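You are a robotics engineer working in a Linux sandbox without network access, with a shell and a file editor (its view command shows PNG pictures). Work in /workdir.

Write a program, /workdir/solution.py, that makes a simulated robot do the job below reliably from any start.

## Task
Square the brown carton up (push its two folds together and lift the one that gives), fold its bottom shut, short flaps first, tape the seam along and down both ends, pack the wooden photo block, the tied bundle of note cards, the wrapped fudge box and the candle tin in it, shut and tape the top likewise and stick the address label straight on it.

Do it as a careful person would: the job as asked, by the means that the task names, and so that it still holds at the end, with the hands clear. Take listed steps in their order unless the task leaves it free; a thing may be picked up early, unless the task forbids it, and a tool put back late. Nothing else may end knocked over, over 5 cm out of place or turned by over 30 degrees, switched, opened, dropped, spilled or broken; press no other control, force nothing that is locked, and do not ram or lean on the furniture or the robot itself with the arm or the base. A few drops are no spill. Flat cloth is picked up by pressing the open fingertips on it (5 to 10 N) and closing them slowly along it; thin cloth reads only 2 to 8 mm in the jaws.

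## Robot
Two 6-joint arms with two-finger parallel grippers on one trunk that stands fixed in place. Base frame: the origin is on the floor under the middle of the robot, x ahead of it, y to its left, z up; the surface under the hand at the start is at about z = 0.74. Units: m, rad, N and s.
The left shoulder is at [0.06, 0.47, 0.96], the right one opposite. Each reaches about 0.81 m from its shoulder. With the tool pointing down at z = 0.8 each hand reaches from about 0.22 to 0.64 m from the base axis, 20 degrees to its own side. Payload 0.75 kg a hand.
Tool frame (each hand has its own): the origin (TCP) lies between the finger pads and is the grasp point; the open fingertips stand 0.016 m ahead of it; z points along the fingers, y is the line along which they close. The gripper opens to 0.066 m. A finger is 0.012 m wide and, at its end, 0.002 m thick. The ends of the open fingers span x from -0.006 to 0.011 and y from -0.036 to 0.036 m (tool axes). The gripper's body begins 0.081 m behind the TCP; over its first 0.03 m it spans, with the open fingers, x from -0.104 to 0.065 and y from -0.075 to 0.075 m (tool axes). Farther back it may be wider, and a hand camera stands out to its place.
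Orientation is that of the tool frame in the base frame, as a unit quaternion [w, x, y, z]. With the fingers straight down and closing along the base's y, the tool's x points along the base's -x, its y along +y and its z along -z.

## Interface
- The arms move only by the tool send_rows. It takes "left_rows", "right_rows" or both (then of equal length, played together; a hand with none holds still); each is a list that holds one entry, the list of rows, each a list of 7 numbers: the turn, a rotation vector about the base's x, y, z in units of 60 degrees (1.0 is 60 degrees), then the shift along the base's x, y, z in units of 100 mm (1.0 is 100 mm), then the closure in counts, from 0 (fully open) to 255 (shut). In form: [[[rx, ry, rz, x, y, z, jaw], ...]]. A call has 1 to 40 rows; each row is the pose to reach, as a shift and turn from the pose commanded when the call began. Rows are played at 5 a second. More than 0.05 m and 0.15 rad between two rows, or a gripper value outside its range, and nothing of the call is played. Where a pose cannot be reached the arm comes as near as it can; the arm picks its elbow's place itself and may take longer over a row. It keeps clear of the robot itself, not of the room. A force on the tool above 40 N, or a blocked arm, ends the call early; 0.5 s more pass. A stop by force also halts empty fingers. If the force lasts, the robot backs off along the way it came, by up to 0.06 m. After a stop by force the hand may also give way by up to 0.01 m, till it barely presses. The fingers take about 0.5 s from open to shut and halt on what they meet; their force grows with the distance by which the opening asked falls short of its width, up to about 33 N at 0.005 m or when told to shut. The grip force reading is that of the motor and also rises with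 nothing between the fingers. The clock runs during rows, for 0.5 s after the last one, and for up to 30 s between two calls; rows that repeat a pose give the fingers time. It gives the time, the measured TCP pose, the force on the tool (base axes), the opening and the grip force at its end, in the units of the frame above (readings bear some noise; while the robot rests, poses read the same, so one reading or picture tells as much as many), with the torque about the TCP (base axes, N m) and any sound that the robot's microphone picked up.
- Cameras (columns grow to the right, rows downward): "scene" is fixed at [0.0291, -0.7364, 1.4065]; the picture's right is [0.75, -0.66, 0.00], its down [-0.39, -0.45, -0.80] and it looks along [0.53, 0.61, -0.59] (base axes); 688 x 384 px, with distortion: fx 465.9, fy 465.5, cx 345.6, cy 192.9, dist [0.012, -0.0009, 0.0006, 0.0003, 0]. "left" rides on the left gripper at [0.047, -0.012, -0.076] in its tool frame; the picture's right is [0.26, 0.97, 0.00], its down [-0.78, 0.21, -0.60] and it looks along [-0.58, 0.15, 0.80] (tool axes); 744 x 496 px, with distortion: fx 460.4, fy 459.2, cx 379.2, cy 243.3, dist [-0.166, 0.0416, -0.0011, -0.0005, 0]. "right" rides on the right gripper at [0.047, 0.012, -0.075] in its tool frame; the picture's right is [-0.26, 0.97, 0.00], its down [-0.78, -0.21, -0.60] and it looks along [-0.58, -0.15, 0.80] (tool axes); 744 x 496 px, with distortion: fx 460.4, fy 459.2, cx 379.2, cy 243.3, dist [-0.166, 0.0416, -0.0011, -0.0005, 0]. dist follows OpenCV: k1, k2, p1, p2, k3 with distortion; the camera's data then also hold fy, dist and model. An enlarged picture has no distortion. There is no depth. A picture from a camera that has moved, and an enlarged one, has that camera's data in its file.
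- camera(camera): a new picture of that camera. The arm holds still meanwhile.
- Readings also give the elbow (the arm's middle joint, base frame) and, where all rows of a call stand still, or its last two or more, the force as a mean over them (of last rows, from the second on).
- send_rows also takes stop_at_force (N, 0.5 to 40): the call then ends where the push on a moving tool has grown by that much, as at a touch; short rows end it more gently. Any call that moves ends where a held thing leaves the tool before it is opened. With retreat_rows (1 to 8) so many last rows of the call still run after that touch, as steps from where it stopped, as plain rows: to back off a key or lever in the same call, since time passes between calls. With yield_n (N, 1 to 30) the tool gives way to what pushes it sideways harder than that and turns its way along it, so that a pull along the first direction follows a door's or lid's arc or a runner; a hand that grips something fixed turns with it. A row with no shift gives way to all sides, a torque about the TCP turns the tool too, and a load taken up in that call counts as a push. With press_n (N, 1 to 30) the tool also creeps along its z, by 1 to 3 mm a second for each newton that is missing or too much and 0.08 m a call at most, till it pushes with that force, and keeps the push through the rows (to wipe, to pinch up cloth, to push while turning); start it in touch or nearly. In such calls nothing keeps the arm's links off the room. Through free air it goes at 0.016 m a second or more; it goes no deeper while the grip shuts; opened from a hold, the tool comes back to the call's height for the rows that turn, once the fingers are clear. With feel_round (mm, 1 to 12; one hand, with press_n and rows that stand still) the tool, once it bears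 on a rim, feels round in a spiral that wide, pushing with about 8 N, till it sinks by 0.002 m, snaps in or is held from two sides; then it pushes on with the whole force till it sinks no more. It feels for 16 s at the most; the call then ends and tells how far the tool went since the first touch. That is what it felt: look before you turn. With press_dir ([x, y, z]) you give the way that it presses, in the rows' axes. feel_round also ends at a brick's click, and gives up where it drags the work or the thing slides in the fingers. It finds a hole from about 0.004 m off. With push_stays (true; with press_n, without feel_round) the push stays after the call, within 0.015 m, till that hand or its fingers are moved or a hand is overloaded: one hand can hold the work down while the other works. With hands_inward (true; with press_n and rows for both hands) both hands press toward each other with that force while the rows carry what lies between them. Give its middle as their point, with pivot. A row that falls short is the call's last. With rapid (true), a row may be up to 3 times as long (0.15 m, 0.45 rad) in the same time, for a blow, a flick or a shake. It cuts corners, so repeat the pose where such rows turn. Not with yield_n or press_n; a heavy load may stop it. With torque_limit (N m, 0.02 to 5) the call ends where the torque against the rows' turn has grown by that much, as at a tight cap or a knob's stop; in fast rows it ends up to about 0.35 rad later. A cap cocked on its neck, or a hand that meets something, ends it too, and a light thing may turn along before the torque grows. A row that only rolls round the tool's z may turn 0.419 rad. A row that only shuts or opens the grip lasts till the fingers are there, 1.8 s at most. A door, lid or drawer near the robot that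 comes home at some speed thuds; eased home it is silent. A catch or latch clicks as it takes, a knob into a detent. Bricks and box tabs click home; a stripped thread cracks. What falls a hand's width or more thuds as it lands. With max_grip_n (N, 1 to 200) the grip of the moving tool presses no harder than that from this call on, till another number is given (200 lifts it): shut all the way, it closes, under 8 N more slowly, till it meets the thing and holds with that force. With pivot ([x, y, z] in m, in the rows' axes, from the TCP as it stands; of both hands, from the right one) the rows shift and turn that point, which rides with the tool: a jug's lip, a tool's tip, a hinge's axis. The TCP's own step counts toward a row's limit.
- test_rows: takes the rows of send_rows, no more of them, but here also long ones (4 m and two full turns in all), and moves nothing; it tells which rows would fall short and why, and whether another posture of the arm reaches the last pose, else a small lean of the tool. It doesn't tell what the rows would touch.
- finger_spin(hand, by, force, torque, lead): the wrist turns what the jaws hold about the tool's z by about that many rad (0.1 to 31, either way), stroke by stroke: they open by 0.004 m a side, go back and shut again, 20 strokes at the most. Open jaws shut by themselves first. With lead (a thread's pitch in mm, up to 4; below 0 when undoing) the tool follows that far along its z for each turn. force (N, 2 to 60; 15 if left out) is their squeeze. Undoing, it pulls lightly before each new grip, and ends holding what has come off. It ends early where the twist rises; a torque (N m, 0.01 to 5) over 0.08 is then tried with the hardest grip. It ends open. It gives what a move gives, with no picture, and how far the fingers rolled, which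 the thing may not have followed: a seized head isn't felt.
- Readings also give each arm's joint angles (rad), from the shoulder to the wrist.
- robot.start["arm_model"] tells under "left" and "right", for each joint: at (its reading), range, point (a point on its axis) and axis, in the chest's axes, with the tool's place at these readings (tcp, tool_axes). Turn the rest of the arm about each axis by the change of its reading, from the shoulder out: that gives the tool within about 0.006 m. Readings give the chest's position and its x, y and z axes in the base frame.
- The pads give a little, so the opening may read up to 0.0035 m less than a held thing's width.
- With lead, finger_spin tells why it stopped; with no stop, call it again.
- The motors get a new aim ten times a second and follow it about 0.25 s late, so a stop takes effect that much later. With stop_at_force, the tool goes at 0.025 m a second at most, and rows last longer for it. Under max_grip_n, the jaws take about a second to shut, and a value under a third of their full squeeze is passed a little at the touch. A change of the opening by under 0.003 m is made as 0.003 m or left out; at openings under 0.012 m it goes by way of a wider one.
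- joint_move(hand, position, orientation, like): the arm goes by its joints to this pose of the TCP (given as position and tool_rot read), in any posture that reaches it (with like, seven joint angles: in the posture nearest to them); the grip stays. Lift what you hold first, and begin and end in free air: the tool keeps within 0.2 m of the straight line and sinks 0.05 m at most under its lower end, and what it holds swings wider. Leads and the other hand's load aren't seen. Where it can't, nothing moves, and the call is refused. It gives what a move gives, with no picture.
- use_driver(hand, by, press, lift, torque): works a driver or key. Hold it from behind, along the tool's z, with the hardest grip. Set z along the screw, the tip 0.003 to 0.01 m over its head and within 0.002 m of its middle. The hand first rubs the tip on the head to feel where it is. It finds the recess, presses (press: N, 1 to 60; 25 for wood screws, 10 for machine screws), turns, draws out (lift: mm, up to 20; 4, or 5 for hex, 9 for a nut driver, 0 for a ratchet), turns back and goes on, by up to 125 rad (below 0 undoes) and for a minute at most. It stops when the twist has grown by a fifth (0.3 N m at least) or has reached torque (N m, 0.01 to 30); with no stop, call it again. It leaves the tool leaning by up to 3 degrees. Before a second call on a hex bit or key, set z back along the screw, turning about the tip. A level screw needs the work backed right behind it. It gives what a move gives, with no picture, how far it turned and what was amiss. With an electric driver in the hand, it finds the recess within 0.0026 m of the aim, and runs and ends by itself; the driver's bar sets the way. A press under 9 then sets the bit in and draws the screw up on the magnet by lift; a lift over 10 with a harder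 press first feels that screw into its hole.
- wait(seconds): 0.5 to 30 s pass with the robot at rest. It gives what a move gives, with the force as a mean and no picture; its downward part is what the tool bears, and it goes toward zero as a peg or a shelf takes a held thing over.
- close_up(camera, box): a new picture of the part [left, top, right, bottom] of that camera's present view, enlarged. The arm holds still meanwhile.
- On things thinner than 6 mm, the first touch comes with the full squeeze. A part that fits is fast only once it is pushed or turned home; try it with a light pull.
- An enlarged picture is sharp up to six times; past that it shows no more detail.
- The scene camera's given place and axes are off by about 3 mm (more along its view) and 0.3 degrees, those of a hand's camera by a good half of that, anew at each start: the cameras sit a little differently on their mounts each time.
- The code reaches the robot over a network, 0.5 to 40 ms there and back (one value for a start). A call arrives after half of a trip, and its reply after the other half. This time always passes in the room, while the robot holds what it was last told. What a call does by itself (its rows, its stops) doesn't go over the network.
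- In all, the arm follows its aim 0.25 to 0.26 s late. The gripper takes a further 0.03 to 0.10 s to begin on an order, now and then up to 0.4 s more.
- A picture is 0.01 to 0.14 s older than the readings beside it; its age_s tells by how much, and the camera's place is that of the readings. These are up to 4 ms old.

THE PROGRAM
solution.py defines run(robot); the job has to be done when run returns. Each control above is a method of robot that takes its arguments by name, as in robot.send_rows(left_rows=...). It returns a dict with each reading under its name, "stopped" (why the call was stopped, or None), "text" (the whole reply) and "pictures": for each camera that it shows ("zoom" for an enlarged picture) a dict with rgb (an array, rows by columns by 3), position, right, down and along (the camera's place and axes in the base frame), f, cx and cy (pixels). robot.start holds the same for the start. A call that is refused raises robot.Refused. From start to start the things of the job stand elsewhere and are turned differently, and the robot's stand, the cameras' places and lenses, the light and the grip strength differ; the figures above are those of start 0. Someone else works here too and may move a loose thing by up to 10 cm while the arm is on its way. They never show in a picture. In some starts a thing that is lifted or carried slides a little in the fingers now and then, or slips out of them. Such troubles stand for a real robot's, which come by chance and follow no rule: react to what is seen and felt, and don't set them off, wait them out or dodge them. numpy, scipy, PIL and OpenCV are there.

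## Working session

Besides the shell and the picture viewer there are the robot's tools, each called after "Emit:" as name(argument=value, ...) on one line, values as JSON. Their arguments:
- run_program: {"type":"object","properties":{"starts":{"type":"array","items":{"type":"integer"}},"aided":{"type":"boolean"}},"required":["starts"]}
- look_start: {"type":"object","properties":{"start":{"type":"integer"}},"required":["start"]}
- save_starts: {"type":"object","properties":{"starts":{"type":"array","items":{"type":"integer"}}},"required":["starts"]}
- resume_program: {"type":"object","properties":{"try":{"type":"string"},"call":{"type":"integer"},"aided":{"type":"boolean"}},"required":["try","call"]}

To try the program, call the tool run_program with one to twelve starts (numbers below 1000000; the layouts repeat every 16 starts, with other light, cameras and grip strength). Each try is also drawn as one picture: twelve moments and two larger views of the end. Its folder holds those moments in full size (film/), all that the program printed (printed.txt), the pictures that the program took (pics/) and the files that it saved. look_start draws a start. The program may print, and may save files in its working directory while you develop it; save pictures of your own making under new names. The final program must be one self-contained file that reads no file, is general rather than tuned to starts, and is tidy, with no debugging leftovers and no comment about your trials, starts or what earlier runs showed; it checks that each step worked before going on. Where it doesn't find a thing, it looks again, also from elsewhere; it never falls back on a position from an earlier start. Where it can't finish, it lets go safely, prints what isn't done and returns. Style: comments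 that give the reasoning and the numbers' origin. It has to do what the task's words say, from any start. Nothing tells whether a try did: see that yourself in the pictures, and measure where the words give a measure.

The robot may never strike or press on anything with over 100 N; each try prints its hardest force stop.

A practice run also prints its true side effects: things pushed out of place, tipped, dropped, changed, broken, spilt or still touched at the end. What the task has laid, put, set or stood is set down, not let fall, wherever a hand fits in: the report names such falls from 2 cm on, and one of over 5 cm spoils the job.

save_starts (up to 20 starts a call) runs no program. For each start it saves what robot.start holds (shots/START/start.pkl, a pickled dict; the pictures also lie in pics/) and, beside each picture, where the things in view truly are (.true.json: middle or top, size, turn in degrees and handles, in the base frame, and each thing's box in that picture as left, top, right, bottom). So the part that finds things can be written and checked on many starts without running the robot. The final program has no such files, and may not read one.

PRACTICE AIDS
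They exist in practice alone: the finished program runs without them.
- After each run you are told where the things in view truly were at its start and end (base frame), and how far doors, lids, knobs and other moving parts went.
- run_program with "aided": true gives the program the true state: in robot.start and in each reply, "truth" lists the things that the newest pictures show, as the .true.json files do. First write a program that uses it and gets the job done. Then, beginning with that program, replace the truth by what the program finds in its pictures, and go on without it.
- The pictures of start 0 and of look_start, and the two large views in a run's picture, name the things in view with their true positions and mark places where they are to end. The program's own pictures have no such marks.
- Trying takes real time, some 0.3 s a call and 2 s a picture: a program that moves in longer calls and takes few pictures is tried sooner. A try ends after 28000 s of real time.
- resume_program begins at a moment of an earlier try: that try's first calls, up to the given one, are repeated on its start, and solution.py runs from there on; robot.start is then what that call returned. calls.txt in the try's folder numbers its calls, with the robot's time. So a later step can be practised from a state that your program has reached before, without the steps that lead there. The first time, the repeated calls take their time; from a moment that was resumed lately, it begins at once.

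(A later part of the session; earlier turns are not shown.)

```bash
cd /workdir && cat src/i_carry.py src/l_pack.py src/w_main.py
```

```text
PEEK = pose((0.045, 0, -0.1))  # from a grasp to where the camera sees the thing clear of the fingers


def grasps(ware):
    """Pairs (cost, tool pose in the ware's axes) for taking it across its narrow side, by its upper part."""
    return [(abs(lean) / 100 + abs(side) / 25, at_tip(Z * ware.grip_level, R))
            for turn in range(0, 360, 30 if ware.round else 180) for lean in range(-24, 25, 8) for side in (-7, 0, 7)
            for R in [rot_z(turn * DEG) @ aim(-Z, X) @ rot_y(lean * DEG) @ rot_x(side * DEG)]]


def grasp_merit(bench, arm, ware, T):
    """The fingers must keep off what is to stay in place, but may brush a loose neighbour."""
    sweep = Sweep(Hand(arm, P, ware.width + 0.012) for P in (T, shifted(T, 0.035 * Z), T @ PEEK))
    loose = bench.solids(t for t in bench.wares + [bench.flat] if t is not ware)
    merit = sweep.merit(bench.fixtures() + bench.solids([bench.box]), 0.012)
    return merit if merit <= 0 else min(merit, (clearance(sweep.points, loose) + 0.003) / 0.01)


def holds_on(bench, ware):
    """Each arm's best few ways to take a ware where it lies: pairs (cost, (arm, grasp))."""
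    holds = []
    for arm in bench.arms:
        rated = [(cost, grasp_merit(bench, arm, ware, ware.T @ G), G) for cost, G in grasps(ware)]
        holds += sorted(((cost + 1 - merit, (arm, G)) for cost, merit, G in rated if merit > 0), key=lambda p: p[0])[:10]
    return holds


def pick_up(bench, arm, ware, G):
    bench.park(bench.other(arm))
    bench.travel(arm, ware.T @ G @ PEEK, jaw=OPEN)
    bench.confirm(ware, bench.picture(arm, ware))
    T = ware.T @ G
    bench.go(arm, shifted(T, 0.03 * Z), jaw=ware.width + 0.012)
    bench.settle(arm)
    bench.go(arm, T, step=0.01)
    if arm.lag[2] < 0.005:
        bench.grip(arm, SHUT, max_grip_n=12)  # 5 times the heaviest ware's need, and too little to dent a box
    if not -0.006 < arm.width - ware.width < 0.004:
        bench.grip(arm, ware.width + 0.012)
        bench.shift(arm, 0.05 * Z)
        raise Failed(f"the fingers miss the {ware.name}")
    bench.hold(arm, ware, G, 0.08)
    bench.shift(arm, 0.03 * Z, step=0.015)


def put_down(bench, arm, T):
    """Lower the held ware to the tool pose T, let go and rise."""
    ware = arm.thing
    bench.go(arm, shifted(T, 0.012 * Z), step=0.015)
    bench.settle(arm)
    bench.go(arm, T, step=0.005)
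    bench.check_grip(arm)
    if arm.lag[2] > 0.01:
        raise Failed(f"the {ware.name} comes down on something")
    bench.release(arm, ware.width + 0.008)
    bench.shift(arm, 0.035 * Z, step=0.012)


def move_ware(bench, ware, places, use=lambda place: 1):
    """Take a ware to the best of the pairs (cost, place); use(place) tells how well a place serves."""
    options = [(a + b, (*hold, place)) for a, hold in holds_on(bench, ware) for b, place in places]

    def merit(option):
        arm, G, place = option
        value = grasp_merit(bench, arm, ware, on_table(*place) @ G)
        return value if value <= 0 else min(value, use(place))

    arm, G, place = choose(options, merit, f"moving the {ware.name}")
    pick_up(bench, arm, ware, G)
    T = on_table(*place) @ G
    bench.travel(arm, shifted(T, 0.03 * Z))
    put_down(bench, arm, T)


def free_places(bench, ware, busy, cost):
    """The best places, by cost(places), for a ware: on the table, off the points `busy` and with room for fingers."""
    places = np.stack(np.meshgrid(np.arange(bench.front + 0.03, 0.62, 0.012), np.arange(-0.3, bench.edge - 0.03, 0.012),
                                  np.arange(0, 180, 45) * DEG), -1).reshape(-1, 3)
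    body, bays = (spread_out(part.skin(0.02), places) for part in (ware.parts[0], ware.bay))

    def room(points, solids):
        flat = points.reshape(-1, 3)
        return np.min([solid.distance(flat) for solid in solids], axis=0).reshape(len(places), -1).min(1)

    def off(points):
        return cKDTree(np.r_[points[:, :2], [[9, 9]]]).query(body[..., :2])[0].min(1)

    others = [other for other in bench.wares if other is not ware and other.place is not None]
    loose = bench.solids(others + [bench.flat, bench.box])
    inside = np.minimum(body[..., 0].min(1) - bench.front, bench.edge - body[..., 1].max(1))
    free = (inside > 0.008) & (off(busy) > 0.016) & (room(body, loose) > 0.008) & (room(body, bench.fixtures()) > 0.02)
    hemmed = room(body, [other.bay.moved(other.T) for other in others] + TRUNK) < 0
    costs = cost(places) + 0.3 * (off(bench.wanted) < 0.02) + 0.3 * (room(bays, loose) < 0) + 0.3 * hemmed
    best = np.flatnonzero(free)[np.argsort(costs[free])]
    # Neighbouring places are alike, so beyond the first few only every fifth is kept.
    return [(costs[i], places[i]) for i in np.r_[best[:20], best[20:300:5]]]


def move_aside(bench, ware, busy):
    """Off the points `busy`, and to the left where there is room."""
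    if clearance(busy, ware.solids) < 0.01:
        move_ware(bench, ware, free_places(bench, ware, busy, lambda p: 0.5 * (bench.edge - p[:, 1])))


def clear_table(bench):
    """The wares are easiest to get at while the carton lies flat, so they go now where no step will meet them."""
    for ware in sorted(bench.wares, key=lambda ware: -ware.place[1]):
        with contextlib.suppress(NoRoom):
            bench.attempt(move_aside, ware, bench.wanted)


def make_room(bench, sweep):
    """Move the wares that are in the way of a step aside."""
    for _ in range(10):
        blocking = [ware for ware in bench.wares if ware.place is not None and clearance(sweep.low, ware.solids) < 0.01]
        if not blocking:
            return
        costs = {ware: min([cost for cost, _ in holds_on(bench, ware)], default=9) for ware in blocking}
        bench.attempt(move_aside, min(blocking, key=lambda ware: costs[ware] - 3 * ware.place[1]), sweep.low)
    raise Failed("the wares stay in the way")


def plan_shove(bench, thing, place, holds):
    """Plan to slide a thing to a place with one of the holds: pairs (cost, hands in the thing's axes).

    Gives the hands and the stations on the way, and clears that way.
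    """
    A, B = thing.T, on_table(*place)
    aside = [shifted(A, d) for d in (0.04 * Y, -0.04 * Y, -0.04 * X)]
    vias = [[], [pose(B[:3, 3], A[:3, :3])], [pose(A[:3, 3], B[:3, :3])]] + [[via] for via in aside]

    def sweep(option):
        hands, stations = option
        way = [A] + [F for a, b in zip([A] + stations, stations) for F in line(a, b, 0.03, 0.15)]
        return (Sweep(hand._replace(T=F @ shifted(hand.T, 0.045 * Z) @ pose(-0.03 * Z)) for F in (A, B) for hand in hands) +
                Sweep((hand._replace(T=F @ hand.T) for F in way for hand in hands),
                      (part.moved(F) for F in way[1:] for part in thing.parts)))

    fixtures = [solid.grown(-0.004) for solid in bench.fixtures()]  # the carton may lie right beside them at first
    options = [(cost + 0.05 * len(via), (hands, via + [B])) for cost, hands in holds for via in vias]
    option = choose(options, lambda option: sweep(option).merit(fixtures, 0.015), f"moving the {thing.name}")
    make_room(bench, sweep(option))
    return option


def shove(bench, thing, hands, stations):
    """The hands have hold of the thing; take it through the stations. Their pushes turn with it."""
    way = [F for a, b in zip([thing.T] + stations, stations) for F in line(a, b, 0.012, 0.06)]
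    bench.play({hand.arm: [F @ hand.T for F in way] for hand in hands},
               pushes={hand.arm: [(F @ inv(thing.T))[:3, :3] @ hand.arm.push for F in way] for hand in hands})
    bench.settle(*(hand.arm for hand in hands), within=0.004, tries=1)
    thing.place = place_of(way[-1])


def is_at(thing, place, slack=1.0):
    distance, angle = gap(thing.T, on_table(*place))
    return distance < 0.012 * slack and angle < 5 * DEG * slack


FLOOR = 0.0075  # the box's floor is two layers of card
# Where each ware is set down in the box, and the end that it is then pushed to. The hand's rail fits between the
# short flaps only near the middle. The two low wares go to the ends, where the short flaps dip in when they are folded.
SLOTS = [((-0.018, 0), -1), ((0.012, 0), 1), ((0, 0.032), 0), ((0, -0.036), 0)]


def in_box(x, y, z, lean=0):
    """The hand reaching into the box, with its camera toward the robot."""
    return at_tip(vec(x, y, FLOOR + z), aim(-Z, -X) @ rot_y(lean * DEG))


def way_in(box, ware, slot, lean):
    """Down into the box nearer its middle, so that the ware can't catch on the rim, then over to the slot."""
    x, y = slot
    return [box.T @ in_box(x, y * share, ware.grip_level + z, lean) for share, z in ((0.6, 0.13), (0.6, 0.055), (1, 0.043), (1, 0))]


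def packing_sweep(bench, box):
    hands = [Hand(bench.right, T, OPEN) for ware, (slot, _) in zip(bench.wares, SLOTS) for T in way_in(box, ware, slot, 0)]
    return Sweep(hands, box.solids + [FOOT.moved(box.T)])


def push_to_end(bench, ware, x, end):
    """The shut fingers go down behind the ware and open, which pushes it on beyond where the hand could go."""
    arm, B = bench.right, bench.box.T
    behind = x - end * (ware.width / 2 + 0.008)
    bench.go(arm, B @ in_box(behind, 0, 0.042), jaw=SHUT)
    bench.settle(arm)
    bench.go(arm, B @ in_box(behind, 0, 0.0095), step=0.01)
    bench.go(arm, B @ in_box(end * 0.008, 0, 0.0095), step=0.005)
    for jaw in (0.022, 0.044, OPEN, 0.055):
        bench.grip(arm, jaw)
    bench.go(arm, B @ in_box(0, 0, 0.045))


def pack(bench, ware, slot, end):
    arm, box = bench.right, bench.box
    bench.see_box()
    leans = [(abs(lean) / 100, lean) for lean in (0, -5, 5, -10, 10)]
    lean = choose(leans, lambda lean: Sweep(Hand(arm, T, OPEN) for T in way_in(box, ware, slot, lean)).merit(
        [solid.grown(-0.003) for solid in box.solids], 0.012), f"packing the {ware.name}")
    holds = [pose(-FLOOR * Z, rot_z(turn * DEG)) @ in_box(0, 0, ware.grip_level, lean) for turn in range(0, 360, 30 if ware.round else 180)]

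    def best_hold(place):
        return max(((grasp_merit(bench, arm, ware, on_table(*place) @ G), G) for G in holds), key=lambda pair: pair[0])

    if best_hold(ware.place)[0] < 0.6:  # then it is first brought within the right hand's reach
        near = vec(bench.front + 0.07, box.place[1] + 0.22)
        places = free_places(bench, ware, np.zeros((0, 3)), lambda p: 2 * np.linalg.norm(p[:, :2] - near, axis=1))
        move_ware(bench, ware, places, lambda place: best_hold(place)[0])
    pick_up(bench, arm, ware, best_hold(ware.place)[1])
    way = way_in(box, ware, slot, lean)
    bench.travel(arm, way[0])
    bench.settle(arm)
    bench.go(arm, *way[1:3], step=0.015)
    put_down(bench, arm, way[3])
    ware.place = None
    if end:
        push_to_end(bench, ware, slot[0], end)
    bench.go(arm, way[1], way[0])


def open_up(bench):
    bench.attempt(pull_box, bench.spots["work"])
    bench.attempt(spread_long_flaps)
    bench.attempt(pull_box, bench.spots["pack"])
    bench.wanted = np.zeros((0, 3))


def pack_all(bench):
    for ware, slot in zip(bench.wares, SLOTS):
        bench.attempt(pack, ware, *slot)


def closing_sweep(bench, box):
    return (flap_sweep(bench, box, on_short_flap, (-18, 90, 155)) + flap_sweep(bench, box, on_long_flap, (-15, 90)) +
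            taping_sweep(bench, box))


def work_sweep(bench, place):
    """Both hands work on the box at this place, bottom up and upright."""
    upright = Box(place, RIM_UPRIGHT, (0, 0, -60, -60))
    return (closing_sweep(bench, Box(place, RIM_BOTTOM_UP)) + closing_sweep(bench, upright) +
            flap_sweep(bench, upright, in_long_flap, (12, -105)) + flap_sweep(bench, upright, on_long_flap, (-75,)))


def plan_spots(bench):
    """Choose where the carton is to be for each step: within reach, and as far right as that and the gun allow."""
    fixtures = bench.fixtures()

    def overhang(place):
        return max(0, bench.front - apply(on_table(*place), outline(LONG, WIDE, 0))[:, 0].min())

    def for_work(place):
        merit = work_sweep(bench, place).merit(bench.fixtures(bench.gun))
        try:
            return merit if merit <= 0 or plan_raising(bench, Box(place, RIM_BOTTOM_UP, (90, 90, 50, 50))) else 0
        except Failed:
            return 0

    def grid(xs, ys, yaws, cost):
        return [(cost(x, y, yaw) + 5 * overhang(place), place)
                for x in xs for y in ys for yaw in yaws for place in [vec(x, y, yaw * DEG)] if overhang(place) < 0.045]

    xs = np.arange(0.345, 0.44, 0.015)
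    y_work = np.clip(bench.gun.place[1] + 0.45, -0.1, 0)
    spots = bench.spots = {"flat": choose_flat_spot(bench)}
    spots["work"] = choose(grid(xs, np.arange(-0.12, 0.05, 0.02), (-60, -50, -40), lambda x, y, yaw: 2 * abs(y - y_work) + abs(yaw + 50) / 100 + abs(x - 0.375)),
                           for_work, "working on the box")
    spots["turn"] = choose(grid(xs, np.arange(-0.2, 0.01, 0.02), (-90,), lambda x, y, yaw: abs(y - spots["work"][1] + 0.04) + abs(x - 0.4)),
                           lambda place: min(turning_sweep(bench, place).merit(fixtures), caging_merit(bench, Box(place, RIM_BOTTOM_UP))),
                           "turning the box over")
    spots["pack"] = choose(grid(xs, np.arange(-0.27, -0.05, 0.02), (-90, -70, -50), lambda x, y, yaw: 2 * (y + 0.27) + abs(yaw + 50) / 200 + abs(x - 0.39)),
                           lambda place: packing_sweep(bench, Box(place, RIM_UPRIGHT, (0, 0, -60, -60))).merit(fixtures), "packing")
    stations = [box_in_stance(standing_up(spots["flat"])[-2]).T, on_table(*spots["work"]), on_table(*spots["turn"])]
    moves = Sweep([], [FOOT.moved(F) for a, b in zip(stations, stations[1:]) for F in line(a, b, 0.04, 0.2)] +
                  [block(-0.13, 0.13, -0.17, 0.17, 0, 0.01).moved(on_table(*spots["pack"]))])  # a hand must get at the wares
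    sweeps = squaring_sweep(bench, spots["flat"]), work_sweep(bench, spots["work"]), turning_sweep(bench, spots["turn"]), moves
    bench.wanted = np.concatenate([sweep.low for sweep in sweeps])


def bring_to_work(bench):
    bench.attempt(pull_box, bench.spots["work"])
    make_room(bench, closing_sweep(bench, bench.box))


def shut_flaps(bench):
    bench.attempt(fold_short_flaps)
    bench.attempt(fold_long_flaps)


STEPS = [("finding the things", [survey, touch_table, plan_spots]),
         ("squaring the carton", [clear_table, square_up]),
         ("folding its bottom shut", [bring_to_work, shut_flaps]),
         ("taping the bottom", [tape_seam]),
         ("packing", [turn_over, open_up, pack_all]),
         ("shutting the top", [bring_to_work, shut_flaps]),
         ("taping the top", [tape_seam]),
         ("sticking the label on", [stick_label, Bench.park])]


def run(robot):
    bench = Bench(robot)
    for k, (_, actions) in enumerate(STEPS):
        try:
            for action in actions:
                action(bench)
        except (Failed, robot.Refused) as why:
            print(f"Stopped, as {why}. Not done: {', '.join(name for name, _ in STEPS[k:])}.")
            return
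```

```bash
cd /workdir && cat src/j_carton.py
```

```text
PUSH_LINE = -0.02  # the folds are pushed here, a little toward the bottom flaps, so that the hands end high enough
HOOK = vec(0, -OPEN / 2, TIP)  # the open right hand works with this fingertip


def at_left_fold(x, z):
    return hand_at((x, PUSH_LINE, z), -30, 0, -X)


def at_right_fold(x, z):
    """The lean lifts the other finger 19 mm, clear of the carton."""
    return hand_at((x, PUSH_LINE, z), 17, 0, -X) @ pose((0, OPEN / 2, 0))


def diagonal(corner):
    """The distance between the two folds when the walls meet at this angle (degrees)."""
    return math.sqrt(0.2 ** 2 + 0.14 ** 2 + 2 * 0.2 * 0.14 * math.cos(corner * DEG))


def by_the_folds(stance, extra=0.005):
    """Both tool poses that hold the open carton between the fingertips, by its two folds.

    A stance is: the corner's angle; the middle's x, y, z; the diagonal's yaw and slope; the roll about it; how far
    each hand leans off it within the carton's section; how far both lean along the folds. Angles are in degrees.
    """
    corner, x, y, z, *angles = stance
    yaw, slope, roll, lean_left, lean_right, rise = np.multiply(angles, DEG)
    M = pose((x, y, z), rot_z(yaw) @ rot_y(-slope) @ rot_x(-roll))
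    half = (diagonal(corner) + extra) / 2
    left, right = (M @ at_tip(side * half * X, rot_y(-side * lean) @ rot_z(-side * rise) @ aim(-side * X, side * Z))
                   for side, lean in ((-1, lean_left), (1, lean_right)))
    return left, right @ pose((0, OPEN / 2, 0))


def standing_up(spot):
    """The stances from just off the table to standing on its top flaps, and the one that bends the corners."""
    x, y, yaw = spot[0], spot[1] + 0.02, spot[3] / DEG
    low = TABLE + 0.118 - PUSH_LINE
    return [vec(*s) for s in ((65, x, y, TABLE + 0.1, -90, 0, 0, 50, 45, 0), (65, x, y, TABLE + 0.19, -90, 0, 20, 15, 15, 0),
                              (65, x, y, TABLE + 0.19, -90, 0, 90, 0, 0, 8), (70, x, y, low, yaw, 0, 90, 0, 0, 8),
                              (133, x, y, low, yaw, 0, 90, 0, 0, 8))]


def box_in_stance(stance):
    box = Box((0, 0, 0), RIM_BOTTOM_UP)
    box.corner = stance[0] * DEG
    to_fold = LONG * X + WIDE * heading(box.corner)
    box.place = vec(stance[1], stance[2], stance[4] * DEG - math.atan2(to_fold[1], to_fold[0]))
    return box


def squaring_sweep(bench, spot):
    F, stances = on_table(*spot[:3]), standing_up(spot)
    pairs = [(F @ at_left_fold(-0.184, 0), F @ at_right_fold(0.184, 0)), (F @ at_left_fold(-0.17, 0), F @ at_right_fold(0.11, 0.115))]
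    pairs += [by_the_folds(a + (b - a) * s) for a, b in zip(stances, stances[1:]) for s in (0, 0.5, 1)]
    hands = [hand for left, right in pairs for hand in (Hand(bench.left, left), Hand(bench.right, right, OPEN))]
    return Sweep(hands, put(bench.flat.parts, F) + bench.solids(map(box_in_stance, stances[-2:])))


def choose_flat_spot(bench):
    """x, y and yaw of the flat carton, and the yaw of its diagonal once it stands."""
    options = [(2 * abs(x - bench.front - 0.13) + (y + 0.3) + abs(turn) / 200 + abs(yaw + 75) / 300, (x, y, (turn - 90) * DEG, yaw * DEG))
               for x in bench.front + vec(0.11, 0.13, 0.15, 0.17) for y in np.arange(-0.3, -0.04, 0.02)
               for turn in (-10, 0, 10) for yaw in (-85, -75, -65)]
    return choose(options, lambda spot: squaring_sweep(bench, spot).merit(bench.fixtures()), "squaring the carton")


def see_flat(bench):
    middle = bench.flat.T[:3, 3]
    bench.confirm(bench.flat, bench.view([bench.right], bench.flat, middle, vec(-0.25, -0.1, 1), 0.38))


def drag_flat(bench):
    """Press the open fingertips on the flat carton and draw it to where both hands get at its folds."""
    flat, arm, place = bench.flat, bench.right, bench.spots["flat"][:3]
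    if not is_at(flat, place):
        holds = [(lean / 100, [Hand(arm, hand_at((0, 0, 0.006), 0, -lean, closing), OPEN)])
                 for lean in (0, 10, 20) for closing in (X, -X)]
        (hand,), stations = plan_shove(bench, flat, place, holds)
        bench.park(bench.left)
        see_flat(bench)
        bench.travel(arm, shifted(flat.T @ hand.T, 0.04 * Z), jaw=OPEN)
        arm.push = -10 * Z
        bench.go(arm, flat.T @ hand.T, step=0.01)
        shove(bench, flat, [hand], stations)
        arm.push = np.zeros(3)
        bench.shift(arm, 0.05 * Z)
    see_flat(bench)
    if not is_at(flat, place, 1.5):
        raise Failed("the flat carton doesn't follow the fingers")


def lift_fold(bench):
    """Push the folds together. The right one gives: it is led up along its arc till the walls stand at 55 degrees."""
    left, right, F = bench.left, bench.right, bench.flat.T
    bench.travel(left, F @ at_left_fold(-0.182, 0.06), jaw=SHUT)
    bench.travel(right, F @ at_right_fold(0.182, 0.06), jaw=OPEN)
    bench.both(F @ at_left_fold(-0.182, 0.001), F @ at_right_fold(0.182, 0.005), step=0.01)
    # Only a push on the upper of the two layers lifts the fold, so the height is felt right here.
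    bench.feel(right, -Z)
    level = apply(right.pose, HOOK)[2] - TABLE + 0.0078
    bench.go(right, F @ at_right_fold(0.182, level + 0.008), step=0.008)
    bench.go(right, F @ at_right_fold(0.182, level), step=0.008)
    bench.settle(right, within=0.0005)
    bench.both(F @ at_left_fold(-0.172, 0.001), F @ at_right_fold(0.168, level), step=0.004)
    right.push_at = HOOK
    left.push, right.push = F[:3, :3] @ vec(22, 0, -2), F[:3, :3] @ vec(-22, 0, 0)
    bench.both(left.goal, right.goal)
    crease = apply(inv(F), left.tip)[0] + 0.2015  # between the long wall, which stays down, and the one that rises
    for start, end, force in ((2, 10, 22), (10, 20, 14), (20, 35, 8), (35, 55, 3)):
        middle = (start + end) / 2 * DEG
        right.push = -force * F[:3, :3] @ vec(math.cos(middle), 0, math.sin(middle))
        left.push = F[:3, :3] @ vec(force * math.cos(middle), 0, -2)
        arc = [F @ at_right_fold(crease + 0.138 * math.cos(a), CARD + 0.138 * math.sin(a))
               for a in np.linspace(start, end, (end - start) // 3 + 1)[1:] * DEG]
        bench.play({left: [left.goal], right: arc})
    left.push = right.push = np.zeros(3)


def change_stance(bench, a, b, extra):
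    pairs = [by_the_folds(a + (b - a) * s, extra) for s in np.linspace(0, 1, 15)[1:]]
    bench.play(dict(zip(bench.arms, zip(*pairs))))


def square_up(bench):
    """Open the carton, stand it bottom up and bend its corners so far that they spring back to square."""
    left, right, spot = bench.left, bench.right, bench.spots["flat"]
    make_room(bench, squaring_sweep(bench, spot))
    bench.attempt(drag_flat)
    lift_fold(bench)
    a, b = left.tip, apply(right.pose, HOOK)
    way, extra = unit(b - a), np.linalg.norm(b - a) - diagonal(55)
    slope = math.asin(way[2]) / DEG
    stances = [vec(55, *(a + b) / 2, math.atan2(way[1], way[0]) / DEG, slope, 0, 60 + slope, 73 - slope, 0)]
    stances += standing_up(spot)
    for a, b in zip(stances, stances[1:]):
        change_stance(bench, a, b, extra)
    bench.call("wait", seconds=6)
    change_stance(bench, stances[-1], stances[-2], extra)
    bench.both(shifted(left.goal, 0.15 * Z), shifted(right.goal, 0.15 * Z))
    right.push_at = vec(0, 0, TIP)
    bench.flat.place, bench.box = None, box_in_stance(np.r_[92, stances[-1][1:]])
    bench.see_box(0.04)


def pull_box(bench, place):
    """Pinch the right short flap, which stands up, and slide the box to a place."""
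    box, arm = bench.box, bench.right
    if not is_at(box, place):
        holds = [(abs(lean - 10) / 100, [Hand(arm, hand_at((LONG, 0, box.rim + 0.036), 0, -lean, closing), 0.04)])
                 for lean in (0, 10, 20) for closing in (X, -X)]
        (hand,), stations = plan_shove(bench, box, place, holds)
        bench.park(bench.left)
        bench.travel(arm, shifted(box.T @ hand.T, 0.06 * Z), jaw=0.04)
        bench.go(arm, box.T @ hand.T, step=0.015)
        bench.grip(arm, SHUT, max_grip_n=200)
        if 0.0007 < arm.width < 0.007:
            shove(bench, box, [hand], stations)
        bench.grip(arm, 0.03)
        bench.shift(arm, 0.06 * Z)
        bench.see_box()
    if not is_at(box, place):
        raise Failed("the box doesn't follow the fingers")


# The flaps' angles, and the pushes that their creases take there at 0.05 m out.
SHORT_FOLD = [(0, 6), (16, 8), (33, 8), (50, 9), (67, 9), (84, 8), (98, 7), (110, 6), (122, 6), (134, 6), (145, 6), (155, 6)]
LONG_FOLD = [(-55, 5), (-45, 5), (-33, 6), (-20, 6), (-5, 6), (10, 6), (25, 8), (40, 9), (55, 10), (68, 9), (80, 8), (90, 6)]
SPREADING = [(0, -5), (-13, -7), (-26, -7), (-39, -7), (-52, -7), (-65, -7), (-78, -7), (-90, -6), (-98, -6), (-105, -5)]


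def beside_flap(crease, rim, angle, out, off):
    """How far from the box's middle and how high a point lies that is `out` along a flap and `off` outside it."""
    a = angle * DEG
    return crease - out * math.sin(a) + off * math.cos(a), rim + out * math.cos(a) + off * math.sin(a)


def on_short_flap(rim, side, angle):
    """The hands stand upright in the end, with just room for both; the camera is kept off the long flap."""
    x, z = beside_flap(0.098, rim - 0.004, angle, np.interp(angle, (45, 90, 140), (0.056, 0.042, 0.04)), 0.006)
    return hand_at((side * x, 0.015, z), side * np.interp(angle, (0, 90, 130, 150), (40, 30, 16, 8)), -6, -X)


def on_long_flap(rim, side, angle):
    """The left hand has the far flap. A flap that is spread wide is taken by its edge, with the finger's flank."""
    y, z = beside_flap(0.069, rim, angle, np.interp(angle, (-70, -25), (0.062, 0.055)), np.interp(angle, (-70, -25), (0.018, 0.006)))
    return hand_at((side * np.interp(angle, (50, 90), (0, 0.008)), -side * y, z), side * 35, -side * 33, side * Y)


def in_long_flap(rim, side, angle):
    y, z = beside_flap(0.069, rim, angle, 0.052, -0.006)
    return hand_at((0, -side * y, z), side * np.interp(angle, (-90, 0), (10, 24)), side * np.interp(angle, (-90, 0), (-10, 0)), -side * Y)


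OFF_FLAP = pose(-0.07 * Z)  # the hands come and go along their own axes, which lean away from the flaps


def flap_sweep(bench, box, on_flap, angles):
    """The hands come at the first of the angles."""
    hands = [Hand(arm, box.T @ on_flap(box.rim, side, a)) for a in angles for arm, side in zip(bench.arms, (-1, 1))]
    return Sweep(hands + [hand._replace(T=hand.T @ OFF_FLAP) for hand in hands[:2]], box.solids + [FOOT.moved(box.T)])


def turn_flaps(bench, on_flap, outward, start, stages, back):
    """Both hands turn two facing flaps at once, so that the box stays put, and hold them till the creases yield.

    `outward` points to the right hand's flap; the stages are (angle, push) pairs, a row each. They are played in one
    quick go: an open box that is squeezed end to end for some seconds creeps out of square and slips away.
    """
    B, rim, sides = bench.box.T, bench.box.rim, dict(zip(bench.arms, (-1, 1)))

    def arc(stages):
        paths = {arm: [B @ on_flap(rim, side, a) for a, _ in stages] for arm, side in sides.items()}
        pushes = {arm: [-push * B[:3, :3] @ (side * outward * math.cos(a * DEG) + Z * math.sin(a * DEG))
                        for a, push in stages] for arm, side in sides.items()}
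        bench.play(paths, pushes=pushes)

    for arm, side in sides.items():
        bench.travel(arm, B @ on_flap(rim, side, start) @ OFF_FLAP, jaw=SHUT)
    bench.both(*(B @ on_flap(rim, side, start) for side in sides.values()), step=0.015)
    # Up to where the flaps stand there is nothing to push yet.
    arc([(a, push * np.clip(abs(a - start) / 30 - 0.4, 0, 1)) for a, push in stages if (a - start) * push > 0])
    bench.call("wait", seconds=6)
    arc([(a, 0) for a in np.linspace(stages[-1][0], back, 11)[1:]])
    bench.both(*(arm.goal @ OFF_FLAP for arm in sides))


def fold_short_flaps(bench):
    """A crease keeps about 0.6 of the angle at which it was held, so the flaps are pushed well into the box."""
    box = bench.box
    turn_flaps(bench, on_short_flap, X, box.flaps[:2].min() / DEG - 16, SHORT_FOLD, 60)
    box.flaps[:2] = 89 * DEG
    bench.see_box(loose=(0, 1))
    if box.flaps[:2].min() < 84 * DEG:
        raise Failed("the short flaps spring back")


def fold_long_flaps(bench):
    """These can't go past flat, so they come back to about 50 degrees: far enough to be pressed shut from above."""
    box = bench.box
    turn_flaps(bench, on_long_flap, -Y, box.flaps[2:].min() / DEG - 15, LONG_FOLD, 30)
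    box.flaps[2:] = 50 * DEG
    bench.see_box(loose=(2, 3))
    if box.flaps[2:].min() < 38 * DEG:
        raise Failed("the long flaps spring back")


def spread_long_flaps(bench):
    """The hand's camera and bracket need the room when it reaches to the box's floor."""
    box = bench.box
    turn_flaps(bench, in_long_flap, -Y, box.flaps[2:].max() / DEG + 12, SPREADING, -30)
    box.flaps[2:] = -60 * DEG
    bench.see_box(loose=(2, 3))
    if box.flaps[2:].max() > -50 * DEG:
        raise Failed("the long flaps don't stay open")


def clamp(bench, hands, out, push):
    """Close in on the box from opposite sides, the right hand from the direction `out`. All is in the box's axes."""
    B = bench.box.T
    for hand, side in zip(hands, (-1, 1)):
        bench.travel(hand.arm, B @ shifted(hand.T, 0.018 * side * out + 0.05 * Z), jaw=OPEN)
    for off, step in ((0.018, 0.02), (0.004, 0.007)):
        bench.both(*(B @ shifted(hand.T, off * side * out) for hand, side in zip(hands, (-1, 1))), step=step)
    bench.left.push, bench.right.push = push * B[:3, :3] @ out, -push * B[:3, :3] @ out
    bench.both(*(B @ hand.T for hand in hands), step=0.002)


def unclamp(bench):
    out = unit(bench.left.push)
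    bench.left.push = bench.right.push = np.zeros(3)
    for d, step in ((0.002 * out, 0.002), (0.016 * out, 0.008)):
        bench.both(shifted(bench.left.goal, -d), shifted(bench.right.goal, d), step=step)
    bench.both(*(shifted(arm.goal, 0.06 * Z) for arm in bench.arms))


def at_corner(box, out, tilt, camera):
    """An open hand that straddles an upright edge of the shut box from the direction `out`, a fingertip on either wall."""
    between = np.sign(out) * (vec(LONG, WIDE, 0) + CARD / 2 - OPEN / 2 * np.abs(out[[1, 0, 2]]))
    way = -out * math.cos(tilt * DEG) - Z * math.sin(tilt * DEG)
    return at_tip(between + 0.005 * out + (box.top - 0.024) * Z, aim(way, camera * cross(Z, out)))


def corner_holds(bench, box):
    """Pairs (cost, hands) that cage the box by opposite corners, for a finger's back finds no grip on card."""
    return [(abs(60 - tilt) / 100 + (45 - abs(angle)) / 100,
             [Hand(arm, at_corner(box, side * heading(angle * DEG), tilt, camera), OPEN)
              for arm, side, camera in zip(bench.arms, (-1, 1), cameras)])
            for angle in (-45, -30, 30, 45) for tilt in (50, 60, 72) for cameras in itertools.product((-1, 1), repeat=2)]


def slide_box(bench, place):
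    """Slide the shut box between both hands; in stages, if no one hold is within reach all the way."""
    box = bench.box
    for _ in range(4):
        if is_at(box, place):
            return
        try:
            hands, stations = plan_shove(bench, box, place, corner_holds(bench, box))
        except NoRoom:
            hands, stations = plan_shove(bench, box, (box.place + place) / 2, corner_holds(bench, box))
        clamp(bench, hands, -unit(hands[1].T[:3, 2] * (X + Y)), 3)
        shove(bench, box, hands, stations)
        unclamp(bench)
        bench.see_box()
    if not is_at(box, place):
        raise Failed("the box doesn't follow the hands")


def caging_merit(bench, box):
    return max(Sweep(hand._replace(T=box.T @ hand.T) for hand in hands).merit(bench.fixtures())
               for _, hands in corner_holds(bench, box))


# Turning over: the hands' height, the roll about the line between them, and their tilt, which keeps the brackets
# and then the cameras off the table. The box's corners swing 0.127 m from that line.
TURNING = [(0.105, 0, 8), (0.145, 0, 5), (0.145, 90, 0), (0.145, 180, -5), (0.08, 180, -8), (0.064, 180, -8)]


def turning_hands(place, height, roll, tilt):
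    """Both hands, open, with the fingertips end-on against the end walls."""
    M = on_table(*place, height) @ pose(R=rot_x(roll * DEG))
    return [M @ at_tip(side * (LONG + CARD / 2) * X, aim(-vec(side * math.cos(tilt * DEG), 0, math.sin(tilt * DEG)), side * Y))
            for side in (-1, 1)]


def turning_sweep(bench, place):
    B, hands = on_table(*place), []
    for stage in TURNING + [(0.145, 45, 3), (0.145, 135, -3)]:
        for arm, side, T in zip(bench.arms, (-1, 1), turning_hands(place, *stage)):
            hands += [Hand(arm, shifted(T, off * side * B[:3, 0]), OPEN) for off in (0, 0.02)]
    return Sweep(hands, [block(-LONG, LONG, -WIDE - 0.015, WIDE + 0.015, 0, 0.06).moved(B),
                         block(-LONG, LONG, -0.127, 0.127, 0.06, 0.23).moved(B)])


def turn_over(bench):
    """Take the box between both hands by its end walls, roll it half a turn and set it on its taped bottom."""
    bench.attempt(slide_box, bench.spots["turn"])
    box = bench.box
    make_room(bench, turning_sweep(bench, box.place))
    clamp(bench, [Hand(arm, inv(box.T) @ T) for arm, T in zip(bench.arms, turning_hands(box.place, *TURNING[0]))], X, 8)
    for a, b in zip(TURNING, TURNING[1:]):
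        stages = np.linspace(a, b, 15 if a[1] != b[1] else 7)[1:]
        bench.play(dict(zip(bench.arms, zip(*(turning_hands(box.place, *stage) for stage in stages)))))
    bench.box = Box(box.place, RIM_UPRIGHT)
    unclamp(bench)
    bench.see_box(loose=range(4))
```

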